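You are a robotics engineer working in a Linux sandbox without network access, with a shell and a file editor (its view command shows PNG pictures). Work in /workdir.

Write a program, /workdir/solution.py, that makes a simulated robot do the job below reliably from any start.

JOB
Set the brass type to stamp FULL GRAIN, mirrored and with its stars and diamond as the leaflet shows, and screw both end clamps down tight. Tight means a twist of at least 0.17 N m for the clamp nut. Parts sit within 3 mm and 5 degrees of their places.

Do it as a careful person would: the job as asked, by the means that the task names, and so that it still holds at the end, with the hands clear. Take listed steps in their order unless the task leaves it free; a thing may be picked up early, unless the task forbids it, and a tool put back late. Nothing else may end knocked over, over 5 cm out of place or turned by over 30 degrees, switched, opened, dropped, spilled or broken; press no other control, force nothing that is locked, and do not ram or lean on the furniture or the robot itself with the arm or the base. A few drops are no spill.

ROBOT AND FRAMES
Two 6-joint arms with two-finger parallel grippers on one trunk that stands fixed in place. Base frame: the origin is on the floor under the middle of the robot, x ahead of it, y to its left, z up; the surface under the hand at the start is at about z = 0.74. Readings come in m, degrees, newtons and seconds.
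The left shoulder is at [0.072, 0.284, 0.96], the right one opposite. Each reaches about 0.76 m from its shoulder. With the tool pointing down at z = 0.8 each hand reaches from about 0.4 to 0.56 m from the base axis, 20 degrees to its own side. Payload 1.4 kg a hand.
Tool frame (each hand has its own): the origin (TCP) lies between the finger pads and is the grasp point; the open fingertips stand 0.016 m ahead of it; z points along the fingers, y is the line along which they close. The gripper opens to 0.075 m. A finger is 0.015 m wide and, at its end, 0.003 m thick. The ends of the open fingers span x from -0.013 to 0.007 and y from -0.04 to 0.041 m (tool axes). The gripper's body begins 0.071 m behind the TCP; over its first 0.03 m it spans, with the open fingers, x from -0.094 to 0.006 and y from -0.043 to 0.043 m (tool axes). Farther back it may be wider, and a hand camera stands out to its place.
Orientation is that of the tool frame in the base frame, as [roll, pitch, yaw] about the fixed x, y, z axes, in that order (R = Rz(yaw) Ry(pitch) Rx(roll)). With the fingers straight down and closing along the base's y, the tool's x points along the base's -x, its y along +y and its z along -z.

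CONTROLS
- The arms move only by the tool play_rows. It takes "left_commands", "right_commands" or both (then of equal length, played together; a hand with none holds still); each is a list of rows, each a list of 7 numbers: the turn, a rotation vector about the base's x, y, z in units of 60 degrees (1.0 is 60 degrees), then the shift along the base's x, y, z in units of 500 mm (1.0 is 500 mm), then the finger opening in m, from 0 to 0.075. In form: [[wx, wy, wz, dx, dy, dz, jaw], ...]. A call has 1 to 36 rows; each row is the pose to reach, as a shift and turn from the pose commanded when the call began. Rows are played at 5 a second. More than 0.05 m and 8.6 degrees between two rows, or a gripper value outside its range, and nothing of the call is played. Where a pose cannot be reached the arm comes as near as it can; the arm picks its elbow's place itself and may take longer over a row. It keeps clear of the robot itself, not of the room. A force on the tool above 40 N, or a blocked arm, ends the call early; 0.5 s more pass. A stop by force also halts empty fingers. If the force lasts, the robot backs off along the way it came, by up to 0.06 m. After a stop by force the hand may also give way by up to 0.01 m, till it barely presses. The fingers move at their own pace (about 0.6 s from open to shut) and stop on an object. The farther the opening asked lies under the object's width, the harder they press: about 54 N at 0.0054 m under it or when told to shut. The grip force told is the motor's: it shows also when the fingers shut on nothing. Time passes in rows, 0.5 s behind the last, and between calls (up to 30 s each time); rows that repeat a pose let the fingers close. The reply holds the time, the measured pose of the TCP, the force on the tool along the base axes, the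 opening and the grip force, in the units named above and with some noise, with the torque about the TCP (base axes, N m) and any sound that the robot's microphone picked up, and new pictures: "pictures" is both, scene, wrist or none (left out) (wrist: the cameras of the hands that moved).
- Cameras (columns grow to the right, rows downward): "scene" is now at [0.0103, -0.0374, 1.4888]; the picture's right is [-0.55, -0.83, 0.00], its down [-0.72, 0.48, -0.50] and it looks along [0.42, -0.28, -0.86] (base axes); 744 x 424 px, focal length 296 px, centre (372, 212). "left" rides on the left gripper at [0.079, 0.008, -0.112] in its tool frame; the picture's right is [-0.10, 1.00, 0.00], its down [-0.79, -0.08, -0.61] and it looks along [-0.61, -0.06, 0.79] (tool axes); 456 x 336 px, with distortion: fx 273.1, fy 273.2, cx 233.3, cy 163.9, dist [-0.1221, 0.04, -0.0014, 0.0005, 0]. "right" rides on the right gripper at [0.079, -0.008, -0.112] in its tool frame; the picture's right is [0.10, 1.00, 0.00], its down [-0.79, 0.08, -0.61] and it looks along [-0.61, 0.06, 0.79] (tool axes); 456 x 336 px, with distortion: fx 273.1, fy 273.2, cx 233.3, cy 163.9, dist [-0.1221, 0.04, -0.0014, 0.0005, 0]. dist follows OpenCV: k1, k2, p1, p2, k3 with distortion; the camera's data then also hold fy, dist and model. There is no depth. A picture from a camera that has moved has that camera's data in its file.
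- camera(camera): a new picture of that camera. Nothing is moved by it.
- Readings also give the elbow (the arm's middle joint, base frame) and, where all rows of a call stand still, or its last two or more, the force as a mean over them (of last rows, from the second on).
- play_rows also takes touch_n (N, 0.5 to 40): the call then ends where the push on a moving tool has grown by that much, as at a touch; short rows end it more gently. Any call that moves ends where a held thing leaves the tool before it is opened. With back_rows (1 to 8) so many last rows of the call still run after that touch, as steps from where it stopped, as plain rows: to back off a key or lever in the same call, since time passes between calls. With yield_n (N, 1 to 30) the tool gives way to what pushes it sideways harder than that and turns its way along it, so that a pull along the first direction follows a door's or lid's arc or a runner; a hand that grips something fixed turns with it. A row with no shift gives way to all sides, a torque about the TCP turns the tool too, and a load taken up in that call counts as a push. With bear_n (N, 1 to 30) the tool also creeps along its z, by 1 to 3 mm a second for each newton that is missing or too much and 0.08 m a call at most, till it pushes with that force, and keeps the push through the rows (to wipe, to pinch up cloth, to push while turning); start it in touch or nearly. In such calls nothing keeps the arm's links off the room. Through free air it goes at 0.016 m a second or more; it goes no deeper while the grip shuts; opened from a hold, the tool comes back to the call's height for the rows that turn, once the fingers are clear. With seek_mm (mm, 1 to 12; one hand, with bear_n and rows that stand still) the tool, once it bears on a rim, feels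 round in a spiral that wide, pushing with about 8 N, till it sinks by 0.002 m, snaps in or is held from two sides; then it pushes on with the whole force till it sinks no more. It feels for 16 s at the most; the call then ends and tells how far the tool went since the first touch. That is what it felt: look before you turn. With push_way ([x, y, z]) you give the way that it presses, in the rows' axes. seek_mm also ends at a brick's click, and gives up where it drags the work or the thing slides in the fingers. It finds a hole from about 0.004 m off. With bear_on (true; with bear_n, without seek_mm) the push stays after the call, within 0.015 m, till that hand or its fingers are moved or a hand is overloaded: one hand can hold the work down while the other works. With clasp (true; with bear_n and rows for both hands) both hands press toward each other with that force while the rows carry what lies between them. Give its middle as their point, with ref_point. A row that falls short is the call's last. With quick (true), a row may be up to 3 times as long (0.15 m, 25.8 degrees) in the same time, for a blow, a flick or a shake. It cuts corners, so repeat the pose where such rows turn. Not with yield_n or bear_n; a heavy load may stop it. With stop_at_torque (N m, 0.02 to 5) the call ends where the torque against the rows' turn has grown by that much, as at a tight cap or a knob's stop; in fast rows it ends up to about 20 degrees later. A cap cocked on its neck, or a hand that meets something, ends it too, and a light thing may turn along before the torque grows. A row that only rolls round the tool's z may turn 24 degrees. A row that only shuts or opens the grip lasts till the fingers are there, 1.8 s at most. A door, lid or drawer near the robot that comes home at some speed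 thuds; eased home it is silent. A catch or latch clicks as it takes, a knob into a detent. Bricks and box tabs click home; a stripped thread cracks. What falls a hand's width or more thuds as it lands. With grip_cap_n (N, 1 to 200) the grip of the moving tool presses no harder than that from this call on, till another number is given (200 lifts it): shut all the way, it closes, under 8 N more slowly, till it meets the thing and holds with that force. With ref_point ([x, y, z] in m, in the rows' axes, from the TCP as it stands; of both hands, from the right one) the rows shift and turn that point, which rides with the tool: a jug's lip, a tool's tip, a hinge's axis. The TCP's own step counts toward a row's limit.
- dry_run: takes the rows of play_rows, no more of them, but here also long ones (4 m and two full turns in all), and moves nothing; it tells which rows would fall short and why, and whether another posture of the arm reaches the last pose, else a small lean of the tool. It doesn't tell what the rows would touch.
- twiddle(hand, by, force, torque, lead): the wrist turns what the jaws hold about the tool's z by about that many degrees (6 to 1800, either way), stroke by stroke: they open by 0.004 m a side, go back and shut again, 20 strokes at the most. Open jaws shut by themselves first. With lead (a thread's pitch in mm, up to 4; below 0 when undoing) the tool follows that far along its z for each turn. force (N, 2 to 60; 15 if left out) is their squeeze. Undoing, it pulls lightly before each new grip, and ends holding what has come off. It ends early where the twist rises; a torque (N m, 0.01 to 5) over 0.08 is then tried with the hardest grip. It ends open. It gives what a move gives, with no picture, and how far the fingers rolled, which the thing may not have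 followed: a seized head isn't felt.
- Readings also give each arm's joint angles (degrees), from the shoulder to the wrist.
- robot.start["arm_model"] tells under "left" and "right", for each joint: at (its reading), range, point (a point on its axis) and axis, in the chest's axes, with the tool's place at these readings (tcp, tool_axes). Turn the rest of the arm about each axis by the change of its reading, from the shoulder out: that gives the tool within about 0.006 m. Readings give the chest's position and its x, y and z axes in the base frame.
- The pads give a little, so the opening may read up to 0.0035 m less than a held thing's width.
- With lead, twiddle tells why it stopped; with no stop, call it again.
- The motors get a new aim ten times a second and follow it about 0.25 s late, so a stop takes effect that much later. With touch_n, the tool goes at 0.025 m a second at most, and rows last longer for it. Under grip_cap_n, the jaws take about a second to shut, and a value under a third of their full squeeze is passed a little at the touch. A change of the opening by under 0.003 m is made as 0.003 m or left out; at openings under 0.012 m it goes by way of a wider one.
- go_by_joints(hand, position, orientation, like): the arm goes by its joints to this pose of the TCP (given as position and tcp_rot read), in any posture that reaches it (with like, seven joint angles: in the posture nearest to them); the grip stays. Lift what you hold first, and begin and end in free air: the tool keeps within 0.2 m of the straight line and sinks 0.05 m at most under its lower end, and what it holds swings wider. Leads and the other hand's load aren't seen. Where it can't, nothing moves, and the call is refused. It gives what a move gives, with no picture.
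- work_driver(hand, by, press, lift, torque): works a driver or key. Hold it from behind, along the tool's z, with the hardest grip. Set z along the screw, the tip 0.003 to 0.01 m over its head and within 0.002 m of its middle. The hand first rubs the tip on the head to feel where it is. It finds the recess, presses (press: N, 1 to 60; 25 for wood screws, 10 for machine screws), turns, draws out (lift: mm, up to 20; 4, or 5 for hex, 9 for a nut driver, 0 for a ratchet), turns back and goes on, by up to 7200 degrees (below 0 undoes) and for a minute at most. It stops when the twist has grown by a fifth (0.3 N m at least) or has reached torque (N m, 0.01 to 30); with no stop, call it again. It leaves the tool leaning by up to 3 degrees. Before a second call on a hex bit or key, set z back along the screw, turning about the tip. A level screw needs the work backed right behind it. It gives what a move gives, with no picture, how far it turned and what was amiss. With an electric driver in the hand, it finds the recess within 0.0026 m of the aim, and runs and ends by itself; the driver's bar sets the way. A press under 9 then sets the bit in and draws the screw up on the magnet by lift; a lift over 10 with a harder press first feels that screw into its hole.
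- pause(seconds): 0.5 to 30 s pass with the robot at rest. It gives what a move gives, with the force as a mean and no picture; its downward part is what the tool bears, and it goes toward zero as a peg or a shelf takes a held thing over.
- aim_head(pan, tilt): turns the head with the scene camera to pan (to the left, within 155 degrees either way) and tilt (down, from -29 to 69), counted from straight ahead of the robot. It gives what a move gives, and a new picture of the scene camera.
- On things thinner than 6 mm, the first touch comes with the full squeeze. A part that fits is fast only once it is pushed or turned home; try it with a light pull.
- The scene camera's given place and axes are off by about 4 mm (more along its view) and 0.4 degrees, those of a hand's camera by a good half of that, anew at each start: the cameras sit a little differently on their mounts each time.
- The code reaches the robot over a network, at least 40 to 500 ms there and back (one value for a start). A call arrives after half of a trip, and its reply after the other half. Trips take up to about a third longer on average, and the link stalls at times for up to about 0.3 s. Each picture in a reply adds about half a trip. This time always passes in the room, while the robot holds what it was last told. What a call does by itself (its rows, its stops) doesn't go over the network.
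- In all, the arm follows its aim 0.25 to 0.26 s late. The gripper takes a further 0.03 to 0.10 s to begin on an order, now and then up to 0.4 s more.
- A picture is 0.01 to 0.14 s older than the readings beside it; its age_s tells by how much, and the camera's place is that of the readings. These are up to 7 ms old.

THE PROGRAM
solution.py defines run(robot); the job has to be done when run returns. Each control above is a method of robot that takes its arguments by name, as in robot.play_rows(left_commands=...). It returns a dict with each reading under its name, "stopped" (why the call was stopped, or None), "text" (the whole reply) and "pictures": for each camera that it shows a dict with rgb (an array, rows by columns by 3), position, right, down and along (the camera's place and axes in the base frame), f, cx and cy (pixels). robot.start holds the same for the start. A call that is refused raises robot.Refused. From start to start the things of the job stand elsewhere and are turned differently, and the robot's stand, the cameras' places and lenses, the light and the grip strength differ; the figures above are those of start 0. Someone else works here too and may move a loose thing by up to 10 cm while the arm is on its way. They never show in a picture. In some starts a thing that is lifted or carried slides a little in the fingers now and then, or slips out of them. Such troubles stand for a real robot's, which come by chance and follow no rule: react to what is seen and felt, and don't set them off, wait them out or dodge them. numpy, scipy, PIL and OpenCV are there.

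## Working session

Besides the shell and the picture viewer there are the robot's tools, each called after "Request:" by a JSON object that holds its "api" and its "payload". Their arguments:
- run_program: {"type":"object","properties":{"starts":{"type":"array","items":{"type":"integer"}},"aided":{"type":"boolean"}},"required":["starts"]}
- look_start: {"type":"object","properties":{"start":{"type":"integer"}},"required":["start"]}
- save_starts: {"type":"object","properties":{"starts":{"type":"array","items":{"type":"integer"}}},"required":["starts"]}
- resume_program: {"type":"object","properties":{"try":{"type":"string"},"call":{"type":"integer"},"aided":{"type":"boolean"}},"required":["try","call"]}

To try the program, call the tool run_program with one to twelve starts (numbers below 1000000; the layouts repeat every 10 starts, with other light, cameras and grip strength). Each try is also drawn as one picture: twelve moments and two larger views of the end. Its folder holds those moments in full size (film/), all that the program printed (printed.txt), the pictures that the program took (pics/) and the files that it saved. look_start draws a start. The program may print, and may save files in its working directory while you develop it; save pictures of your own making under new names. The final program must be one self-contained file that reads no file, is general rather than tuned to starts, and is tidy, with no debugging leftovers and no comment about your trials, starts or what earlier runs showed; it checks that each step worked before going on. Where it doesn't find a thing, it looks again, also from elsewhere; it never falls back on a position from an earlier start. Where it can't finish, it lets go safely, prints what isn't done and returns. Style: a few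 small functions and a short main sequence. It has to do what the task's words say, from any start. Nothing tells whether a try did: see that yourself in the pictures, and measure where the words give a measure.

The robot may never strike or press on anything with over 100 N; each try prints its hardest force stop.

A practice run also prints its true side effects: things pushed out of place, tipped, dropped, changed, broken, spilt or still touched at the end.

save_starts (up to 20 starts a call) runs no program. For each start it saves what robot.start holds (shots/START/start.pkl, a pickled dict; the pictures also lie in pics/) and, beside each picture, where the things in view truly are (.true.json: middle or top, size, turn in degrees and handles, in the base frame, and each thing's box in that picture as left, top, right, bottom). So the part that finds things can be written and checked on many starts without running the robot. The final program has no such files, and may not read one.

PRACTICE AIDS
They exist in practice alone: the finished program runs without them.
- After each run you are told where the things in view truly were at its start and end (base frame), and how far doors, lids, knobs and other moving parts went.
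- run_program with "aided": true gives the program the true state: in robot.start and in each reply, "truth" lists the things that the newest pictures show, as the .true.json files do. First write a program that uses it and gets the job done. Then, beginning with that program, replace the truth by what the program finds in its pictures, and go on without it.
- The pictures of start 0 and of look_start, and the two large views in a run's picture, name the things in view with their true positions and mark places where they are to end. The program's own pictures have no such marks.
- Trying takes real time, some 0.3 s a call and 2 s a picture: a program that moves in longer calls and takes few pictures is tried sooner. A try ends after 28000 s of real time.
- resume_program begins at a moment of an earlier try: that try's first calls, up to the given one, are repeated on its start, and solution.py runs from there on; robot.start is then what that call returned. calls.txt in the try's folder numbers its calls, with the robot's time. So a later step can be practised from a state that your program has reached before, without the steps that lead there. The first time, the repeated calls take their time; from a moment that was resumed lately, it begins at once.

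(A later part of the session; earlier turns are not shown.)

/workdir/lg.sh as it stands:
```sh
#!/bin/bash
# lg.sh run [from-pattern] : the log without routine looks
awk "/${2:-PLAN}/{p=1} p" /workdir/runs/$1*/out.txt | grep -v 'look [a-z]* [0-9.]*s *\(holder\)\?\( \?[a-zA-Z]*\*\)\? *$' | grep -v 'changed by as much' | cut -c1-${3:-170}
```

```bash
cd /workdir && cat src/e_find.py src/f_bench.py src/g_move.py
```

```text
# ---------------------------------------------------------------- finding things

RESTING = [8, 8, .1, .05, .05, 8]  # How well a thing on the table is known when it is first noticed.


def locate(view, thing, others, needed=.52):
    """Fits a thing to the picture and updates the belief. Tells whether it is there, or None if it is hidden."""
    belief, slots = thing.belief, np.r_[view.slots, thing.slots]
    before = belief.x.copy()
    for _ in range(3):
        prior, gain = belief.spread(lambda x: view.relative(thing, x), slots)
        found = fit(view, thing.shape, view.relative(thing, belief.x), prior, view.bodies(others, thing))
        if found is None or found.share < needed:
            belief.x = before
            return found and False
        _, change, cov = found
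        belief.x = belief.x + gain @ change
        if norm(change) < 6:
            break
    belief.cov = belief.cov - gain @ (prior - cov) @ gain.T
    return True


def paint(view, shape, place):
    """The features that a shape at this pose would show, and the pixel at which that patch begins."""
    solids = sorted(zip((apply(place, solid) for solid in shape.solids), shape.stuff), key=lambda s: -norm(s[0].mean(0)))
    outlines = [(cv2.convexHull(np.float32(view.pixels(points)))[:, 0], stuff) for points, stuff in solids]
    outlines += [(view.pixels(apply(place, np.c_[outline, np.full(len(outline), z)])), stuff)
                 for outline, z, stuff, _ in shape.marks if place[:3, 2] @ place[:3, 3] + z < 0]
    corners = np.clip(np.vstack([outline for outline, _ in outlines]), -200, 900)
    low = np.floor(corners.min(0)) - 2
    size = np.int32(corners.max(0) - low + 4)[::-1]
    stuffs = np.zeros(size * 2, np.uint8)
    for outline, stuff in outlines:
        fill(stuffs, (outline - low) * 2 + .5, int(stuff))
    return cv2.GaussianBlur(LOOKS[stuffs], (0, 0), 2)[::2, ::2], low


def best_guesses(view, features, guesses, reach):
    """Slides each guess (name, pose on the table) to where it looks most like the picture; best first."""
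    rated, pad, back = [], 300, inv(view.eye(view.belief.x))
    features = cv2.copyMakeBorder(features, pad, pad + 400, pad, pad + 400, cv2.BORDER_CONSTANT)
    for name, place in guesses:
        patch, low = paint(view, SHAPES[name], back @ place)
        u, v = np.int32(low) + pad - reach
        window = features[v:v + len(patch) + 2 * reach, u:u + patch.shape[1] + 2 * reach]
        match = cv2.matchTemplate(window, patch, cv2.TM_CCORR) - np.square(patch).sum() / 2
        _, score, _, offset = cv2.minMaxLoc(match)
        rated.append((score, name, place, np.subtract(offset, reach)))
    for score, name, place, offset in sorted(rated, key=lambda guess: -guess[0]):
        middle = apply(place, SHAPES[name].middle)
        moved = view.ground(view.pixels(apply(back, middle[None])) + offset, middle[2] - TABLE_Z)[0]
        yield score, name, shift(*(moved - middle)) @ place


def blobs(view, features):
    """Patches that are warmer or cooler than the table: place, whether warm, and size in pixels."""
    eye = view.eye(view.belief.x)[:3, 3]
    for warm, mask in (True, features[..., 0] < -.8), (False, features[..., 0] > .45):
        _, _, stats, middles = cv2.connectedComponentsWithStats(cv2.morphologyEx(np.uint8(mask), cv2.MORPH_OPEN, np.ones((3, 3))))
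        for (*_, width, height, area), point in zip(stats[1:], view.ground(middles, 15)[1:]):
            if 80 < area * (norm(point - eye) / view.focal[0]) ** 2 < 5000:
                yield point, warm, max(width, height)

# ---------------------------------------------------------------- the table

class Relief:
    """How high the things stand at each spot of the table, all widened by a margin."""

    def __init__(self, things, margin, floor=0):
        self.height = np.full((3600, 2400), floor, np.uint8)
        for points in sorted((apply(thing.at(), solid) for thing in things if not thing.arm for solid in thing.shape.solids),
                             key=lambda points: points[:, 2].max()):
            top = int(np.clip(round(points[:, 2].max() - TABLE_Z), floor, 255))
            fill(self.height, cv2.convexHull(np.float32(self.cells(points))), top, 2 * margin)

    @staticmethod
    def cells(points):
        return (points[..., :2] + (200, 900)) * 2

    def room(self, poses, points):
        """For each pose of these points, how far they stay above everything."""
        points = apply(poses, points)
        cells = np.clip(self.cells(points) + .5, 0, (2399, 3599)).astype(int)
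        return (points[..., 2] - TABLE_Z - self.height[cells[..., 1], cells[..., 0]]).min(-1)


class Bench:
    """The things that have been found, and the spots that are worth a look."""

    def __init__(self):
        self.belief, self.holder, self.hints = Belief(), None, []
        self.things = [Thing(self.belief, 'chest', shift(z=TABLE_Z), [0] * 6)]

    def named(self, name):
        return [thing for thing in self.things if thing.name == name]

    def inside(self, points):
        """Whether points lie in the work area round the holder."""
        across, away = np.moveaxis(apply(inv(self.holder.at()), points)[..., :2], -1, 0)
        return (abs(across - 80) < 460) & (abs(away - 40) < 360)

    def unexplained(self, view, things):
        return view.features * (view.free & ~view.cover(view.bodies(things), 3))[..., None]

    def overview(self, picture):
        """Finds holder, board and leaflet in a picture of the scene camera, and notes where the parts seem to be."""
        slots, eye = self.belief.add([4, 4, 6, .4, .4, .4]), camera_pose(picture)
        view = View(self.belief, picture, lambda x: nudged(eye, x[slots]), slots)
        view.balance(view.pixels(apply(inv(eye), box(range(250, 650, 20), range(-400, 400, 20), [TABLE_Z]))))
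        if not self.holder:
            self.holder = self.find_large(view, 'holder', shift(z=TABLE_Z), (380, 500), range(-420, 421, 140), range(-150, -29, 10))
            self.things.append(Thing(self.belief, 'surroundings', self.holder.at(), [0] * 6))
        for name, *ranges in ('board', (-270, 270), (-80, 40), (-10, 0, 10)), ('leaflet', (-60, 60), (180, 270), range(-10, 11, 5)):
            if not self.named(name):
                self.find_large(view, name, self.holder.at(), *ranges)
        patches = [point for point, _, _ in blobs(view, self.unexplained(view, self.things)) if self.inside(point)]
        self.hints = sorted(patches, key=lambda point: point[1])

    def doubt_everything(self):
        spots = box(range(-320, 461, 40), range(-240, 301, 40), [15])
        spots = apply(self.holder.at(), spots[np.argsort(norm(spots - (100, 0, 0), axis=1))])
        self.hints += list(spots[Relief(self.things, 0).room(np.eye(4), spots[:, None]) > 0])

    def find_large(self, view, name, frame, xs, ys, yaws):
        features = self.unexplained(view, self.things)
        if name == 'leaflet':
            features = np.minimum(abs(features), .6)
        guesses = [(name, frame @ shift(x, y) @ spin(2, yaw)) for x, y, yaw in box(xs, ys, yaws)]
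        for _, _, place in itertools.islice(best_guesses(view, features - cv2.blur(features, (41, 41)), guesses, 25), 10):
            thing = Thing(self.belief, name, place, [15, 15, .1, .05, .05, 6])
            if locate(view, thing, self.things, .5):
                self.things.append(thing)
                return thing
        raise Trouble(f'the {name} is not to be seen')

    def visible(self, view, points, skip=None, within=330):
        """Which of these points a picture shows from close by."""
        points = apply(inv(view.eye(self.belief.x)), points)
        clear = cast(view.bodies(self.things, skip), points)[0] > .98
        return clear & view.shows(view.pixels(points)) & (norm(points, axis=1) < within)

    def in_view(self, view, thing):
        """The share of a thing's upper edges that the picture shows."""
        points = apply(thing.at(), thing.shape.at)
        framed = view.shows(view.pixels(apply(inv(view.eye(self.belief.x)), points))).mean()
        return min(framed, self.visible(view, points[points[:, 2] >= np.median(points[:, 2])], thing).mean())

    def observe(self, view):
        """Brings all that is known up to date with a picture of a hand's camera."""
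        pixels = np.mgrid[8:450:10, 8:240:10].T.reshape(-1, 2) * 1.0
        bare = np.isinf(cast(view.bodies(self.things), view.rays(pixels))[0]) & self.inside(view.ground(pixels, 0))
        view.balance(pixels[bare] if view.shows(pixels[bare]).sum() > 20 else pixels)
        if not view.arm.calibrated:
            self.holder.seen = locate(view, self.holder, self.things, .72)
            return
        eye, doubted = view.eye(self.belief.x)[:3, 3], []
        for thing in sorted(self.things, key=lambda thing: (thing.name != 'holder', norm(thing.at()[:3, 3] - eye))):
            thing.seen = None
            if thing.arm is view.arm or thing is self.holder or thing.name == 'board':
                thing.seen = locate(view, thing, self.things)
            elif thing.name in (*TYPES, *PARTS) and not thing.arm and (share := self.in_view(view, thing)) > .5:
                thing.seen = locate(view, thing, self.things)
                if share > .9 and not thing.base and (not thing.seen or view.clarity(thing.at()[:3, 3]) > 1.15 * thing.clarity):
                    doubted.append(thing)
        self.discover(view, doubted)
        self.update_hints(view)

    def update_hints(self, view):
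        """Drops the spots that a picture shows well, and adds the patches in it that nothing explains."""
        self.hints = [spot for spot in self.hints if view.clarity(spot) < .9
                      or not self.visible(view, spot + box((-18, 18), (-18, 18), [15])).all()]
        self.hints += [point for point, _, _ in blobs(view, self.unexplained(view, self.things))
                       if self.inside(point) and view.clarity(point) > .4]
        parts = [apply(thing.at(), thing.shape.middle) for thing in self.things if thing.name in PARTS and not thing.arm]
        self.hints = [spot for spot in self.hints if all(norm(spot - part) > 18 for part in parts)]

    def discover(self, view, doubted):
        """Adds the parts that are new in a picture, and drops doubted ones that are plainly gone."""
        for thing in doubted:
            middle = view.pixels(apply(view.relative(thing, self.belief.x), thing.shape.at))
            if np.mean(sample(view.features, middle)[:, 0] * np.sign(LOOKS[thing.shape.stuff[0], 0])) < .1:
                self.things.remove(thing)
        tried = []
        while True:
            sure = [thing for thing in self.things if thing not in doubted]
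            features = self.unexplained(view, sure)
            new = [blob for blob in blobs(view, features) if self.inside(blob[0])
                   and view.clarity(blob[0]) > .7 and all(norm(blob[0] - old) > 4 for old in tried)]
            if not new:
                return
            for point, warm, size in new:
                tried.append(point)
                part = self.identify(view, features, point, warm, size, sure)
                if part:
                    self.things = [thing for thing in self.things if thing not in doubted
                                   or norm((thing.at() - part.at())[:2, 3]) > 15] + [part]
                    break

    def identify(self, view, features, point, warm, size, others):
        """The part that a patch shows, if any."""
        guesses = [(name, shift(*point[:2], TABLE_Z) @ spin(2, yaw)) for name in (TYPES if warm else ('clamp', 'nut'))
                   for yaw in range(0, PERIOD[name], 15)]
        back, fitted = inv(view.eye(self.belief.x)), []
        for _, name, place in itertools.islice(best_guesses(view, features, guesses, size // 3 + 2), 4):
            along = np.kron(np.eye(2), back[:3, :3])
            prior = along @ np.diag(np.square([1.5, 1.5, .7, .3, .3, 7])) @ along.T
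            found = fit(view, SHAPES[name], back @ place, prior, view.bodies(others))
            if found and found.share > .58:
                fitted.append((name, inv(back) @ nudged(back @ place, found.change)))
        for _, name, place in itertools.islice(best_guesses(view, features, fitted, 0), 1):
            part = Thing(self.belief, name, shift(*place[:2, 3], TABLE_Z) @ spin(2, heading(place)), RESTING)
            if self.inside(place[:3, 3]) and self.in_view(view, part) > .9 and locate(view, part, others, .7):
                part.seen, part.clarity = True, view.clarity(point)
                return part

# ---------------------------------------------------------------- moving

class Arm(ArmModel):
    """Moves one arm; all poses are true poses of its tool."""

    def __init__(self, robot, bench, side):
        super().__init__(bench.belief, side)
        self.robot, self.bench, self.reply, self.jaw, self.held = robot, bench, robot.start, 75, None
        self.home = shift(230, 400 * np.sign(self.root[1, 3]), 990) @ spin(2, 30 * np.sign(self.root[1, 3])) @ DOWN
        self.parked = self.calibrated = False

    @property
    def reading(self):
        return read_pose(self.reply, self.side)

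    @property
    def tool(self):
        return self.truth(self.reading)(self.belief.x)

    @property
    def opening(self):
        return self.reply[self.side + '_opening'] * 1000

    def note(self, reply):
        """Takes in the reply to a move, and tells why it was stopped, if it was."""
        before, self.reply, self.parked = self.reading, reply, False
        moved = between(before, self.reading)
        self.belief.forget(self.slack_slots, np.exp(-(norm(moved[:3]) + 3 * norm(moved[3:])) / 30), SLACK)
        return reply['stopped']

    def play(self, readings, **options):
        """Goes through these readings."""
        for first in range(0, len(readings), 36):
            changes = [between(self.reading, reading) for reading in readings[first:first + 36]]
            rows = [np.r_[change[3:] / 60, change[:3] / 500, self.jaw / 1000].tolist() for change in changes]
            stopped = self.note(self.robot.play_rows(**{self.side + '_commands': rows}, **options))
            if stopped:
                return stopped

    def line(self, tool, step=30.0, **options):
        change = between(self.reading, self.reading_for(tool))
        rows = int(max(norm(change[:3]) / step, norm(change[3:]) / 6)) + 1
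        return self.play([nudged(self.reading, change * (k + 1) / rows) for k in range(rows)], **options)

    def settle(self, tool, within=1.2, tries=5):
        """Goes straight to a pose, and ends with a fading shiver that frees the joints from their friction."""
        for _ in range(tries):
            change = between(self.reading, self.reading_for(tool))
            if norm(change[:3]) < within and norm(change[3:]) < within:
                break
            rows = int(max(norm(change[:3]) / 8, norm(change[3:]) / 4)) + 3
            way = [nudged(self.reading, change * (1 - np.cos(np.pi * (k + 1) / rows)) / 2) for k in range(rows)]
            shiver = np.outer(np.linspace(1, 0, 11) * (-1) ** np.arange(11), (.12, .6, -.6, .75, .75, .75))
            if self.play([*way, *chain(self.root, joints(self.root, way[-1]) + shiver)[-1]]):
                raise Trouble('the hand was stopped')

    def bear(self, force, rows, **options):
        """Sinks till the hand bears down with this force."""
        if self.play([self.reading] * rows, bear_n=force, push_way=[0, 0, -1], **options):
            raise Trouble('the hand was stopped')

    def grip(self, jaw):
        self.jaw = min(jaw, 75)
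        self.play([self.reading] * 2)

    def outline(self):
        """Points all over the hand and what it holds."""
        points = hand_points(self.opening, max(self.opening, self.jaw))
        return np.vstack([points, apply(self.held.at(), self.held.shape.corners)]) if self.held else points

    def route(self, tool):
        """The readings along the lowest clear way, by the joints, from over the hand to over a pose; None if there is none."""
        relief, points = Relief(self.bench.things, 20, 34), self.outline()
        for via, height in itertools.product(([], [self.home]), range(0, 250, 10)):
            ends = [shift(z=max(0, TABLE_Z + height - end[2, 3])) @ end for end in (self.tool, tool)]
            corners = self.angles(np.array([ends[0], *via, ends[1]]))
            way = np.vstack([np.linspace(a, b, int(abs(b - a).max() / 2) + 2) for a, b in zip(corners, corners[1:])])
            readings = chain(self.root, way)[-1]
            if leeway(corners).min() > -8 and all(relief.room(self.truth(one)(self.belief.x), points) > 12 for one in readings):
                return readings

    def travel(self, tool):
        """Goes up, over and down."""
        readings = self.route(tool)
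        if readings is None:
            raise Trouble('there is no clear way')
        rise = between(self.reading, readings[0])
        lift = [nudged(self.reading, rise * k / 6) for k in range(7)]
        if (norm(rise[:3]) > 5 and self.play(spaced(lift)) or self.play(spaced([self.reading, *readings]))
                or norm(between(self.tool, tool)[:3]) > 5 and self.line(tool)):
            raise Trouble('the hand was stopped on its way')

    def park(self):
        if not self.parked:
            self.travel(self.home)
            self.parked = True

    def look(self):
        view = self.view(self.robot.camera(camera=self.side)['pictures'][self.side], self.reading, self.opening)
        self.bench.observe(view)
        return view

    def measure_mount(self, picture):
        """Learns where the camera sits from the outline of the fingers."""
        view = self.view(picture, self.reading, self.opening)
        tips = Thing(self.belief, 'fingers', np.eye(4), [0] * 6, fingers(self.opening))
        view.balance(np.mgrid[10:440:10, 10:230:10].T.reshape(-1, 2) * 1.0)
        view.free[60:200, 4:-4], view.free[200:], tips.arm = 1, 0, self
        return locate(view, tips, [], .4)

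    def vantages(self, point, distances, sides, rows):
        """Merits and poses, best first, from which the camera has a clear view of a point."""
        tilts, yaws, distance, side, row = np.array(list(itertools.product(
            range(-24, 37, 12), range(0, 360, 15), distances, sides, rows))).T
        aims = apply(self.nominal_mount, unit(np.c_[side, row, np.ones(len(row))]) * distance[:, None])
        tools = spin(2, yaws) @ spin(1, -tilts) @ DOWN
        tools[:, :3, 3] = point - np.einsum('nij,nj->ni', tools[:, :3, :3], aims)
        q, sights = self.angles(tools), (tools @ self.nominal_mount)[:, :3, 3] - point
        merit = (np.minimum(leeway(q), 15) / 2 + 20 * np.minimum(273 * sights[:, 2] / distance ** 2, 1.25) - 6 * abs(side)
                 + 10 * row - abs(q - joints(self.root, self.reading)).max(1) / 25)
        order = np.argsort(-merit)
        order = order[leeway(q[order]) > 3]
        bodies = [(thing.shape, shift(*-point) @ thing.at()) for thing in self.bench.things if thing.shape.radius > 50]
        order = order[cast(bodies, sights[order])[0] > 1][:600]
        order = order[Relief(self.bench.things, 25, 34).room(tools[order], hand_points(75, 75)) > 16]
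        return [(merit[k], tools[k]) for k in order]


def spaced(readings):
    """Leaves out the readings that aren't needed to keep the rows short enough."""
    kept = readings[:1]
    for this, following in zip(readings[1:], readings[2:]):
        change = between(kept[-1], following)
        if norm(change[:3]) > 42 or norm(change[3:]) > 7.5:
            kept.append(this)
    return kept[1:] + readings[-1:]
```

```bash
cd /workdir && cat src/h_plan.py src/i_job.py src/z_dev.py
```

```text
# ---------------------------------------------------------------- planning grasps

Grasp = namedtuple('Grasp', 'merit arm hold width')  # The hold is the pose of the tool in the frame of the part.
JAW_ROOM = 11  # How much wider than a part the fingers open round it.
YAWS, PITCHES = box(range(0, 360, 15), range(0, 360, 4), [0]).T[:2]  # All the ways to turn the hand to a part.
TURNS = spin(2, YAWS) @ spin(1, PITCHES) @ DOWN


@functools.cache
def holds(name, way):
    """The holds with the hand turned one way, how well the pads cover the part in each, and its width between them."""
    shape = SHAPES[name]
    frame = shift(*shape.solids[0].mean(0)) @ spin(2, YAWS[way])
    width = round(np.ptp(apply(inv(frame), shape.solids[0])[:, 1]))
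    turn, face = spin(1, PITCHES[way]) @ DOWN, box(np.arange(-12.5, 13), [0], np.arange(-14.5, 15))
    offsets, cover = box(np.arange(-14, 22.), [0], np.arange(-22, 6, 1.5)), []
    for side in 1, -1:
        touched = face[shape.distance(apply(frame, face + (0, side * (width / 2 - 1.2), 0))) < 0]
        x, _, z = np.moveaxis(apply(inv(turn), touched) - offsets[:, None], -1, 0)
        area = ((x < PAD_FRONT - .5) & (z < TIP - .5) & (z > -11) & (x > PAD_BACK + .5 + .92 * (z - TIP))).sum(1)
        cover.append(area / np.clip(.45 * len(touched), 1, 80))
    tools = np.tile(frame @ turn, (len(offsets), 1, 1))
    tools[:, :3, 3] = apply(frame @ turn, offsets)
    tips = apply(tools, box((PAD_BACK, PAD_FRONT), (-width / 2 - 4, width / 2 + 4), [TIP]))
    cover = np.min(cover, 0) * (shape.distance(tips.reshape(-1, 3)).reshape(-1, 4).min(1) > 2.5)
    return tools[cover > .4], cover[cover > .4], width


class Station:
    """A pose at which a part is taken or put, and how well each way to hold it works there."""

    def __init__(self, arms, name, place, reliefs, allowed=True):
        self.name, self.place, self.reliefs, self.known = name, place, reliefs, {}
        tools = place @ shift(*SHAPES[name].solids[0].mean(0)) @ TURNS @ shift(z=-11)
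        usable = (tools[:, 2, 2] < -.58) & (abs(tools[:, 2, 1]) < .1) & allowed
        self.ease = np.full((len(arms), len(TURNS)), -99.0)
        for ease, arm in zip(self.ease, arms):
            least = np.minimum(*(leeway(arm.angles(shift(z=up) @ tools[usable])) for up in (0, 40)))
            ease[usable] = np.where(least > 0, np.minimum(least / 20, .6) - tools[usable, 2, 2] - 1.6 - .1 * arm.parked, -99)

    def room(self, way):
        """What it costs each hold of this way that the hand comes close to things."""
        if way not in self.known:
            tools, _, width = holds(self.name, way)
            tools, points = self.place @ tools, hand_points(width - 1, width + JAW_ROOM)
            cost = np.full(len(tools), -99.0)
            free = np.flatnonzero(self.reliefs[0].room(tools, points[::7]) > 2.5)
            free = free[self.reliefs[0].room(tools[free], points) > 2.5]
            cost[free] = -.3 * (self.reliefs[1].room(tools[free], points) < 3.5)
            self.known[way] = cost
        return self.known[way]


def best_grasp(arms, one, other, least=-2.0):
    """The best grasp that works at two stations, if it has more than the least merit."""
    bounds = np.minimum(one.ease, other.ease) + 1.1 - .5 * (YAWS % 90 > 0) * (one.name != 'nut')
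    found = None
    for k, way in zip(*np.unravel_index(np.argsort(-bounds, None), bounds.shape)):
        if bounds[k, way] < least + .02:
            break
        tools, cover, width = holds(one.name, way)
        merit = bounds[k, way] - 1.1 + np.minimum(cover, .9 + np.minimum(cover, 2) / 10)
        for station in one, other:
            if merit.max(initial=-99) > least:
                merit = merit + station.room(way)
        if merit.max(initial=-99) > least:
            least = merit.max()
            found = Grasp(least, arms[k], tools[merit.argmax()], width)
    return found


def free_spots(bench, others):
    """Spots of the table with room round them, those in front of the holder first."""
    spots = box(range(-200, 301, 25), range(-200, 126, 25), [0])
    spots = apply(bench.holder.at(), spots[np.argsort(norm(spots - (30, -110, 0), axis=1))])
    relief, chosen = Relief(others, 40), []
    for x, y, _ in spots:
        if relief.room(shift(x, y, TABLE_Z), np.zeros((1, 3))) == 0 and all(norm(spot - (x, y)) > 60 for spot in chosen):
            chosen.append(np.array([x, y]))
    return chosen[:8]


def plan(bench, arms, part, goals):
    """The grasp with which to move a part next, and where to: to one of its goals or, for a new grasp, to a free spot."""
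    others = [thing for thing in bench.things if thing is not part]
    loose, close = ([Relief(others, margin) for margin in margins] for margins in ((2.5, 6), (.6, 2)))
    here = Station(arms, part.name, part.at(), loose)
    square = (PITCHES == 0) if part.name == 'nut' else (YAWS % 180 == 0)
    ends = [Station(arms, part.name, goal, close, square) for goal in goals]
    least, choice = -2, None
    for end in ends:
        if grasp := best_grasp(arms, here, end, least):
            least, choice = grasp.merit, (grasp, end.place, True)
    least += .35
    for spot in free_spots(bench, others):
        for yaw in range(0, PERIOD[part.name], 15):
            stage = Station(arms, part.name, shift(*spot, TABLE_Z) @ spin(2, yaw), loose)
            first = best_grasp(arms, here, stage, least)
            for second in filter(None, (first and best_grasp(arms, end, stage, least) for end in ends)):
                if min(first.merit, second.merit) > least:
                    least, choice = min(first.merit, second.merit) + .05, (first, stage.place, False)
        if least > .7:
            break
    if not choice:
        raise Trouble(f'no hand can move the {part.name} to its place')
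    return choice


# ---------------------------------------------------------------- the job

class Job:
    def __init__(self, robot):
        self.robot, self.bench, self.placed = robot, Bench(), []
        self.arms = [Arm(robot, self.bench, side) for side in ('right', 'left')]

    def use(self, arm):
        for other in self.arms:
            if other is not arm:
                other.park()
        return arm

    def prepare(self):
        for arm in self.arms:
            arm.measure_mount(self.robot.start['pictures'][arm.side])
        self.survey()
        for arm in self.arms[::-1]:
            self.calibrate(arm)

    def calibrate(self, arm):
        """Looks at the whole holder from postures that differ as much as they can, till three looks agree."""
        holder, postures, agreed = self.bench.holder, [], 0
        for distance in 310, 270, 240, 330, 290, 250, 310, 270, 240:
            tools = np.array([tool for _, tool in arm.vantages((holder.at() @ shift(z=WALL_TOP))[:3, 3], [distance], [0], (-.2, -.3))])
            if not len(tools):
                continue
            corners = apply(inv(tools @ arm.nominal_mount) @ holder.at(), holder.shape.at[::10])
            side, row = abs(corners[..., 0]) / corners[..., 2], corners[..., 1] / corners[..., 2]
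            framed = ((side < .75) & (row > -.52) & (row < np.where(side < .2, .2, -.05))).mean(1)
            q = arm.angles(tools)
            k = np.argmax(300 * framed + np.min([norm(q - old, axis=1) for old in postures] + [100 - np.arange(len(q))], 0))
            postures.append(q[k])
            self.use(arm).travel(tools[k])
            arm.look()
            agreed = agreed + 1 if holder.seen else 0
            if agreed == 3:
                arm.calibrated = True
                return
            if not agreed:
                arm.forget()

    def inspect(self, spot):
        """Looks at a spot with the camera that gets the best view of it, if one can."""
        options = [(merit - 3 * arm.parked, arm, tool) for arm in self.arms if arm.calibrated
                   for merit, tool in arm.vantages(spot, (170, 210, 260), (-.35, 0, .35), (-.25, -.4))[:3]]
        for _, arm, tool in sorted(options, key=lambda option: -option[0]):
            if arm.route(tool) is not None:
                self.use(arm).travel(tool)
                return arm.look()

    def survey(self):
        for arm in self.arms:
            arm.park()
        self.bench.overview(self.robot.camera(camera='scene')['pictures']['scene'])

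    def search(self, names):
        """Looks at patches that nothing explains, and then all over the table, till these parts are known."""
        bench, aimed = self.bench, []
        for more in self.survey, bench.doubt_everything, None:
            while any(len(bench.named(name)) < names.count(name) for name in names):
                fresh = [spot for spot in bench.hints if all(norm(spot - old) > 12 for old in aimed)]
                if not fresh:
                    break
                aimed.append(fresh[0])
                self.inspect(fresh[0])
            else:
                return
            if more:
                more()
        raise Trouble('not all parts are to be found')

    def pick(self, part, grasp):
        arm = self.use(grasp.arm)
        arm.jaw = grasp.width + JAW_ROOM
        arm.travel(shift(z=50) @ part.at() @ grasp.hold)
        for height, within in (24, 2.5), (0, 1.5), (0, 1.5):
            part.loosen([.5, .5, 0, 0, 0, .5])
            arm.look()
            if part.seen is False:
                raise Trouble(f'the {part.name} is not where it was')
            arm.settle(shift(z=height) @ part.at() @ grasp.hold, within)
        miss = between(inv(grasp.hold), inv(arm.tool) @ part.at())
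        arm.grip(0)
        log('grip error', miss, 'opening', arm.opening, grasp.width)
        if not -5 < arm.opening - grasp.width < 2:
            raise Trouble(f'the fingers missed the {part.name}')
        skew = 8 if 5 < heading(grasp.hold @ spin(2, 90)) % 90 < 85 else 1
        part.put(nudged(inv(grasp.hold), miss * (1, 0, 1, 0, 1, 0)), [.6, .4, .6, skew, 1.5, skew], arm)
        arm.held, before = part, part.at()
        arm.line(shift(z=25) @ arm.tool, 10)
        arm.look()
        log('in hand', part.seen, between(before, part.at()))

    def release(self, arm, sigma, base=None, place=None):
        part = arm.held
        arm.grip(arm.opening + JAW_ROOM)
        part.put(place, sigma, base=base)
        arm.held = None
        arm.line(shift(z=30) @ arm.tool, 8)
        arm.look()

    def set_down(self, arm, place):
        part = arm.held
        arm.travel(shift(z=30) @ place @ inv(part.at()))
        arm.look()
        arm.line(shift(z=8) @ place @ inv(part.at()), 8)
        arm.bear(3, 10)
        log('set down', between(place, arm.tool @ part.at()))
        self.release(arm, [3, 3, .1, .05, .05, 3], place=place)

    def offset(self, arm, goal):
        return between(goal, inv(self.bench.holder.at()) @ arm.tool @ arm.held.at())

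    def tool_for(self, arm, goal):
        return self.bench.holder.at() @ goal @ inv(arm.held.at())

    def align(self, arm, goal, within=(1.5, 1, 2.5, 1.2, 1.2, 1.2)):
        """Brings the held part to a pose in the holder's frame, by sight."""
        for _ in range(6):
            arm.look()
            error = self.offset(arm, goal)
            log('align', error)
            if (abs(error) < within).all():
                return
            arm.settle(self.tool_for(arm, goal), .3, 1)

    def lower(self, arm, goal):
        """Lowers the held part till it bears, and feels for the way in if that is too early."""
        arm.bear(3, 10 + int(self.offset(arm, goal)[2] / 3))
        log('down', self.offset(arm, goal), arm.reply[arm.side + '_contact_force'])
        if self.offset(arm, goal)[2] > 4:
            arm.bear(3, 2, seek_mm=3)
            log('seek', self.offset(arm, goal), arm.reply[arm.side + '_contact_force'], arm.reply['text'].split('tilt')[-1])
        if self.offset(arm, goal)[2] > 4:
            raise Trouble(f'the {arm.held.name} does not go down into its place')

    def hover(self, arm, goal):
        arm.travel(self.tool_for(arm, shift(z=25) @ goal))
        arm.held.loosen([.3, .1, .3, .3, 1, .3])
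        arm.look()
        arm.settle(self.tool_for(arm, shift(z=3) @ goal), tries=1)
        self.align(arm, goal)

    def seat_type(self, arm, goal):
        part, holder, beside = arm.held, self.bench.holder, shift(-4.5) @ goal
        self.hover(arm, shift(z=13) @ beside)
        self.lower(arm, beside)
        floor = arm.tool[2, 3]
        for _ in range(8):
            error, lift = self.offset(arm, goal), np.clip(floor + 1.5 - arm.tool[2, 3], -1, 2)
            log('slide', error, arm.reply[arm.side + '_contact_force'])
            if error[0] > -.7:
                break
            push = -.9 * error[0] * (lift < 1)
            arm.line(shift(*holder.at()[:3, 0] * push + (0, 0, lift)) @ arm.tool, .8)
        self.release(arm, [1.5, .3, .2, .5, .5, 1], holder, goal)
        log('placed', part.seen, between(goal, inv(holder.at()) @ part.at()))

    def seat_clamp(self, arm, goal):
        part, holder, above = arm.held, self.bench.holder, shift(z=STUD_TOP - BASE_TOP + 4) @ goal
        self.hover(arm, above @ shift(7))
        arm.line(self.tool_for(arm, above @ shift(1)), 1)
        self.align(arm, above, (.7, .7, 2, 1, 1, 1))
        self.lower(arm, goal)
        self.release(arm, [1, .5, .2, .3, .3, 1], holder, goal)
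        log('placed', part.seen, between(goal, inv(holder.at()) @ part.at()))

    def screw_nut(self, arm, goal):
        raise Trouble('nut')

    def fetch(self, name, goal):
        """Gets a part into a hand, held so that it can go to its goal."""
        holder = self.bench.holder
        for _ in range(4):
            part = [part for part in self.bench.named(name) if not part.base][0]
            goals = [holder.at() @ goal @ spin(2, turn) for turn in range(0, 360, PERIOD[name])]
            grasp, place, final = plan(self.bench, self.arms, part, goals)
            log('PLAN', name, grasp.arm.side, f'merit {grasp.merit:.2f} width {grasp.width}', 'tilt', round(np.degrees(np.arccos(-grasp.hold[2, 2]))), grasp.hold[:3, 3], 'final' if final else six(inv(holder.at()) @ place))
            if final:
                goal = inv(holder.at()) @ place
            self.pick(part, grasp)
            if final:
                return grasp.arm, goal
            self.set_down(grasp.arm, place)


def steps():
    """The parts in their order, with their places in the holder's frame and what to do there."""
    edge = sum(TYPES[name][0] for name in TEXT) / 2
    for name in TEXT:
        yield name, shift(edge - TYPES[name][0] / 2, 0, FLOOR), Job.seat_type
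        edge -= TYPES[name][0]
    for end in 0, 180:
        yield 'clamp', spin(2, end) @ shift(STUD - HOLE, 0, BASE_TOP), Job.seat_clamp
    for end in 0, 180:
        yield 'nut', spin(2, end) @ shift(STUD, 0, BASE_TOP + FOOT), Job.screw_nut


def run(robot):
    job = Job(robot)
    if not restore(job):
        job.prepare()
        job.search(PARTS)
    for name, goal, fasten in list(steps())[len(job.placed):]:
        checkpoint(job)
        fasten(job, *job.fetch(name, goal))
        job.placed.append(name)

# ================================================================ development harness
import pickle, time, traceback, os, sys
np.set_printoptions(precision=2, suppress=True, linewidth=200)
DEV = dict(truth={}, n=0, calls=0, log=None, last=None, out='.', pics=True)
def log(*a):
    DEV['log'].write(f"[{DEV['calls']}] " + ' '.join(map(str, a)) + '\n'); DEV['log'].flush()
def tname(n):
    return {'end clamp': 'clamp', 'clamp nut': 'nut', 'star type': 'star', 'diamond type': 'diamond'}.get(n, n[7].upper() if n.startswith('letter') else n)
def truth_pose(t):
    return shift(t['centre'][0] * 1000, t['centre'][1] * 1000, t['foot_top_z'][0] * 1000) @ spin(2, t['yaw'])
class Recorder:
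    def __init__(s, robot, old=()):
        s.robot, s.calls, s.old, s.Refused = robot, [], list(old), getattr(robot, 'Refused', RuntimeError)
        s.start = s.old.pop(0)[2] if s.old else robot.start
        s.calls.append(('start', {}, dict(s.start)))
    def __getattr__(s, name):
        def f(**k):
            DEV['calls'] += 1
            if s.old:
                n, k0, r = s.old.pop(0)
                if n != name: raise SystemExit(f'replay mismatch {n} {name} at {DEV["calls"]}')
            elif s.robot is None: raise SystemExit('end of replay')
            else: r = dict(getattr(s.robot, name)(**k))
            s.calls.append((name, k, r))
            if r.get('truth'): DEV['last'] = r['truth']
            if r.get('stopped'): log('  STOPPED', name, r['stopped'])
            return r
        return f
def overlay(view, things, s=2):
    im = np.clip(view.colour * .6, 0, 1)[:250, :, ::-1] ** (1 / 2.2)
    im = cv2.resize((im * 255).astype(np.uint8), None, fx=s, fy=s, interpolation=cv2.INTER_CUBIC)
    for t in things:
        if t.arm not in (None, view.arm) or t.name in ('chest', 'surroundings'): continue
        P = view.relative(t, t.belief.x)
        for u in edges(view, t.shape, P, view.bodies(things, t))[0]:
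            cv2.circle(im, tuple(((u + .5) * s - .5).round().astype(int)), 0, (0, 255, 0) if t.seen else (0, 0, 255), -1)
        m = apply(P, t.shape.middle)
        if m[2] > 30 and t.shape.radius < 40: cv2.putText(im, t.name, tuple(np.int32(view.pixels(m[None])[0] * s + (14, -14))), 0, .5, (255, 0, 0) if t.seen else (0, 0, 255), 1)
    cv2.putText(im, str(DEV['calls']), (4, 16), 0, .6, (0, 0, 255), 2)
    return im
def versus(thing, truths):
    c = [(norm(d[:2]), d) for t in truths or () if tname(t['name']) == thing.name and not thing.arm for d in [between(truth_pose(t), thing.at())]]
    if not c: return ''
    d = min(c, key=lambda c: c[0])[1]; p = PERIOD[thing.name]
    return f"({d[0]:.1f},{d[1]:.1f},{(d[5] + p / 2) % p - p / 2:.0f})"
_observe = Bench.observe
def observe(self, view):
    t0, old = time.process_time(), list(self.things)
    _observe(self, view)
    log('look', view.arm.side, f'{time.process_time() - t0:.1f}s', ' '.join(('+' if t not in old else '') + t.name + ('*' if t.arm else '') + ('' if t.seen else '?') + versus(t, DEV['last']) for t in self.things if t.seen is not None and (t.seen is False or t not in old or t.arm or t.name == 'holder' or DEV.get('all'))),
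        *['-' + t.name for t in old if t not in self.things])
    if DEV['pics']: cv2.imwrite(f"{DEV['out']}/o{DEV['calls']:04d}.jpg", overlay(view, self.things))
Bench.observe = observe
def report(job):
    H = job.bench.holder.at()
    for t in job.bench.things: log(t.name, six(inv(H) @ t.at()))
    for a in job.arms: log(a.side, a.belief.x[a.slots])
RESUME = None
def checkpoint(job):
    B = job.bench
    things = [dict(vars(t), belief=None, shape=None, arm=t.arm and t.arm.side, base=bool(t.base)) for t in B.things]
    arms = [{k: v for k, v in vars(a).items() if k not in ('belief', 'robot', 'bench', 'reply', 'held')} for a in job.arms]
    pickle.dump((B.belief.x, B.belief.cov, B.hints, things, arms, job.placed, DEV['calls']), open(f"{DEV['out']}/ck{len(job.placed)}.pkl", 'wb'))
    log('CHECKPOINT', len(job.placed))
def restore(job):
    if not RESUME: return False
    B = job.bench
    B.belief.x, B.belief.cov, B.hints, things, arms, job.placed, DEV['calls'] = pickle.load(open(f'/workdir/runs/{RESUME[0]}/ck{RESUME[1]}.pkl', 'rb'))
    B.things = []
    for d in things:
        t = Thing.__new__(Thing); vars(t).update(d); t.belief, t.shape = B.belief, SHAPES[t.name]; B.things.append(t)
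    B.holder = B.named('holder')[0]
    for t in B.things: t.base = B.holder if t.base else None
    for a, d in zip(job.arms, arms): vars(a).update(d)
    return True
_run = run
def run(robot, old=()):
    DEV['log'] = open(DEV['out'] + '/out.txt', 'w')
    rec = Recorder(robot, old)
    try: _run(rec)
    except Exception: log(traceback.format_exc()[-700:]); print(traceback.format_exc()[-100:])
    finally:
        if robot is not None: pickle.dump(rec.calls, open('calls.pkl', 'wb'))
```

View /workdir/start0/pics/000_scene.png

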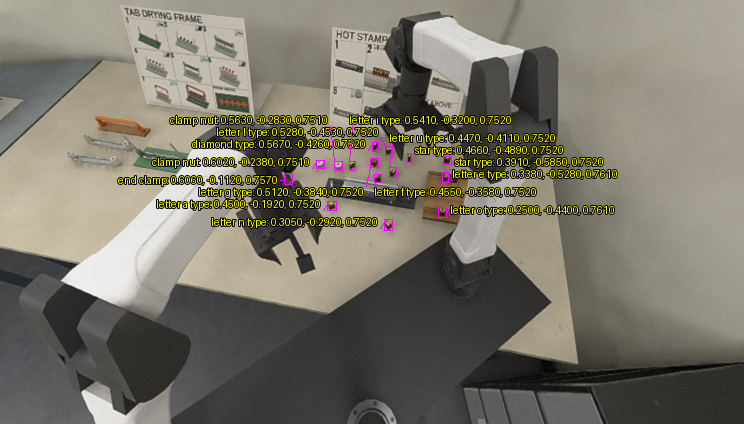

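```bash
cd /workdir && ls runs | tail -5; ./lg.sh 025 | head -120; ls runs/025*/ | head -50; cat replay.py mont.py
```

```text
021_start1
022_start1
023_start1
024_start1
025_start5
[35] PLAN star right merit 0.05 width 23 tilt 52 [-5.1   5.1  20.09] [   0.   -125.     -0.1     0.01   -0.03  105.37]
[45] grip error [ 0.48  0.55 -0.92 -0.09 -0.12 -0.26] opening 21.8 23
[47] in hand True [-1.88  0.74 -2.06 -5.25 -6.46  4.52]
[53] set down [ 2.87 -0.26  2.6  -0.41 -0.76 -0.23]
[56] PLAN star right merit 1.03 width 20 tilt 0 [ 1.    0.   28.15] final
[60] look right 0.9s holder +star(-0.8,0.4,-0) -star
[65] grip error [-0.96  0.19 -0.98  0.01 -0.13  0.18] opening 19.0 20
[67] look right 1.5s holder star?(0.1,1.6,-0)
[67] in hand True [0. 0. 0. 0. 0. 0.]
[70] look right 0.5s holder -star
[72] look right 0.9s holder +G(-0.2,-0.5,1) -G
[72] align [ 0.04  0.46  3.33 -0.06  0.17  0.43]
[74] align [ 3.48 -2.62 -3.86 -0.56 -0.66 -0.11]
[76] align [-0.82  0.43  0.33  0.09  0.14 -0.02]
[77] down [-1.18  0.38 -1.04  0.26  0.16 -0.01] [0.6, -0.5, 3.5]
[77] slide [-5.68  0.38 -1.04  0.26  0.16 -0.01] [0.6, -0.5, 3.5]
[78] slide [-5.79  0.67 -0.53  0.26  0.16 -0.01] [3.3, 2.7, 2.7]
[79] slide [-3.82  1.52 -0.27  0.6   0.75 -0.22] [3.1, 5.7, 3.0]
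[80] slide [ 0.05  1.33 -0.24  0.3   0.79 -0.21] [2.7, 3.7, 1.8]
[83] placed True [-0.  0. -0. -0. -0. -0.]
[83] CHECKPOINT 1
[83] PLAN F right merit 1.04 width 20 tilt 20 [-0.6   0.   21.07] [   0.   -125.     -0.34    0.07   -0.01 -134.75]
[85] look right 0.8s +star(-1.0,-0.7,-1) -star
[89] look right 1.2s +L(-0.9,-0.4,-0) -L
[90] grip error [ 0.93  0.23  0.65 -0.15  0.35 -0.1 ] opening 19.0 20
[92] in hand True [ 1.15  0.    0.23  0.05 -1.22  0.09]
[98] set down [ 0.42  0.12  0.18  0.12 -0.04  0.31]
[101] PLAN F right merit 1.03 width 20 tilt 4 [ 1.22 -0.   28.11] final
[109] look right 1.5s holder +L(-9.6,139.9,48) -F
[110] grip error [ 0.22  0.98 -0.63 -0.01  0.02  0.18] opening 19.0 20
[112] look right 0.9s holder L?(-9.6,139.8,48)
[112] in hand True [ 0.  0.  0. -0.  0. -0.]
[116] look right 0.5s holder -L
[118] align [-0.5  -0.24  4.43  0.17  0.21  0.22]
[120] align [ 1.03  1.5  -0.84  0.21  0.01  0.01]
[122] align [ 0.51 -0.57  0.46 -0.08 -0.07 -0.16]
[123] down [ 0.07 -0.55 -0.55  0.15 -0.08 -0.13] [-2.5, -1.9, 1.8]
[123] slide [-4.43 -0.55 -0.55  0.15 -0.08 -0.13] [-2.5, -1.9, 1.8]
[124] slide [-4.34 -0.45 -0.14  0.15 -0.08 -0.13] [-3.7, -1.8, 0.7]
[125] slide [-3.86 -0.07  0.17  0.15 -0.08 -0.13] [2.4, 1.7, -0.1]
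[126] slide [-2.09  0.68  0.09  0.36  0.12 -0.25] [-2.8, -2.2, -0.1]
[127] slide [-1.22  1.26  0.31  0.36  0.12 -0.35] [3.2, 3.1, 1.3]
[128] slide [-0.35  0.85  0.53  0.35  0.12 -0.24] [3.3, 2.5, 0.0]
[131] placed True [ 0.  0.  0. -0.  0.  0.]
[131] CHECKPOINT 2
[131] PLAN U right merit 1.10 width 20 tilt 4 [ 3.69  0.   20.42] [   0.   -125.     -0.53    0.07   -0.   -134.72]
[138] look right 0.8s +U(-1.2,0.9,-0) -U
[139] grip error [ 0.17 -0.24  0.63  0.03 -0.12 -0.32] opening 19.0 20
[141] look right 1.4s U?(-1.2,-0.1,-0)
[141] in hand True [ 0.  0.  0.  0. -0.  0.]
[147] set down [ 0.81  0.72 -0.07 -0.17 -0.24  0.36]
[150] look right 1.6s holder +L(-7.7,139.8,-133)
[150] PLAN U right merit 1.10 width 20 tilt 4 [ 3.69  0.   20.42] [ -25.   -175.     -0.6     0.08   -0.   -134.72]
[153] look right 0.3s  -U
[153] Traceback (most recent call last):
  File "solution.py", line 1337, in run
    try: _run(rec)
         ~~~~^^^^^
  File "solution.py", line 1255, in run
    fasten(job, *job.fetch(name, goal))
                 ~~~~~~~~~^^^^^^^^^^^^
  File "solution.py", line 1230, in fetch
    self.pick(part, grasp)
    ~~~~~~~~~^^^^^^^^^^^^^
  File "solution.py", line 1129, in pick
    raise Trouble(f'the {part.name} is not where it was')
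<run_path>.Trouble: the U is not where it was

calls.pkl
calls.txt
ck0.pkl
ck1.pkl
ck2.pkl
film
film.png
o0005.jpg
o0007.jpg
o0009.jpg
o0013.jpg
o0015.jpg
o0017.jpg
o0019.jpg
o0021.jpg
o0023.jpg
o0025.jpg
o0027.jpg
o0029.jpg
o0031.jpg
o0035.jpg
o0038.jpg
o0041.jpg
o0044.jpg
o0047.jpg
o0051.jpg
o0056.jpg
o0060.jpg
o0062.jpg
o0064.jpg
o0067.jpg
o0070.jpg
o0072.jpg
o0074.jpg
o0076.jpg
o0083.jpg
o0085.jpg
o0087.jpg
o0089.jpg
o0092.jpg
o0096.jpg
o0101.jpg
o0104.jpg
o0106.jpg
o0109.jpg
o0112.jpg
o0116.jpg
o0118.jpg
o0120.jpg
o0122.jpg
import sys,pickle,os,types
os.makedirs('/workdir/rp',exist_ok=True); os.system('rm -f /workdir/rp/*')
m=types.ModuleType('S'); sys.modules['S']=m; exec(compile(open('/workdir/solution.py').read(),'/workdir/solution.py','exec'),m.__dict__)
m.DEV['out']='/workdir/rp'
m.run(None,pickle.load(open(f'/workdir/runs/{sys.argv[1]}/calls.pkl','rb')))
import sys, cv2, numpy as np
def mont(files, out, cols=2, scale=1.0, label=True):
    ims=[cv2.imread(f) if isinstance(f,str) else f for f in files]
    ims=[cv2.resize(i,None,fx=scale,fy=scale,interpolation=cv2.INTER_CUBIC if scale>1 else cv2.INTER_AREA) for i in ims]
    h=max(i.shape[0] for i in ims); w=max(i.shape[1] for i in ims)
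    rows=(len(ims)+cols-1)//cols
    M=np.zeros((rows*h,cols*w,3),np.uint8)
    for k,i in enumerate(ims):
        r,c=divmod(k,cols)
        M[r*h:r*h+i.shape[0],c*w:c*w+i.shape[1]]=i
        if label and isinstance(files[k],str):
            cv2.putText(M,files[k][-28:],(c*w+3,r*h+12),0,0.4,(0,0,255),1)
    cv2.imwrite(out,M)
if __name__=='__main__':
    mont(sys.argv[4:],sys.argv[1],int(sys.argv[2]),float(sys.argv[3]))
```

```bash
cd /workdir && R=runs/025_start5; python3 mont.py v/a.png 2 0.8 $R/o0104.jpg $R/o0106.jpg $R/o0109.jpg $R/o0150.jpg $R/o0122.jpg $R/o0131.jpg
```

```text
(no output)
```

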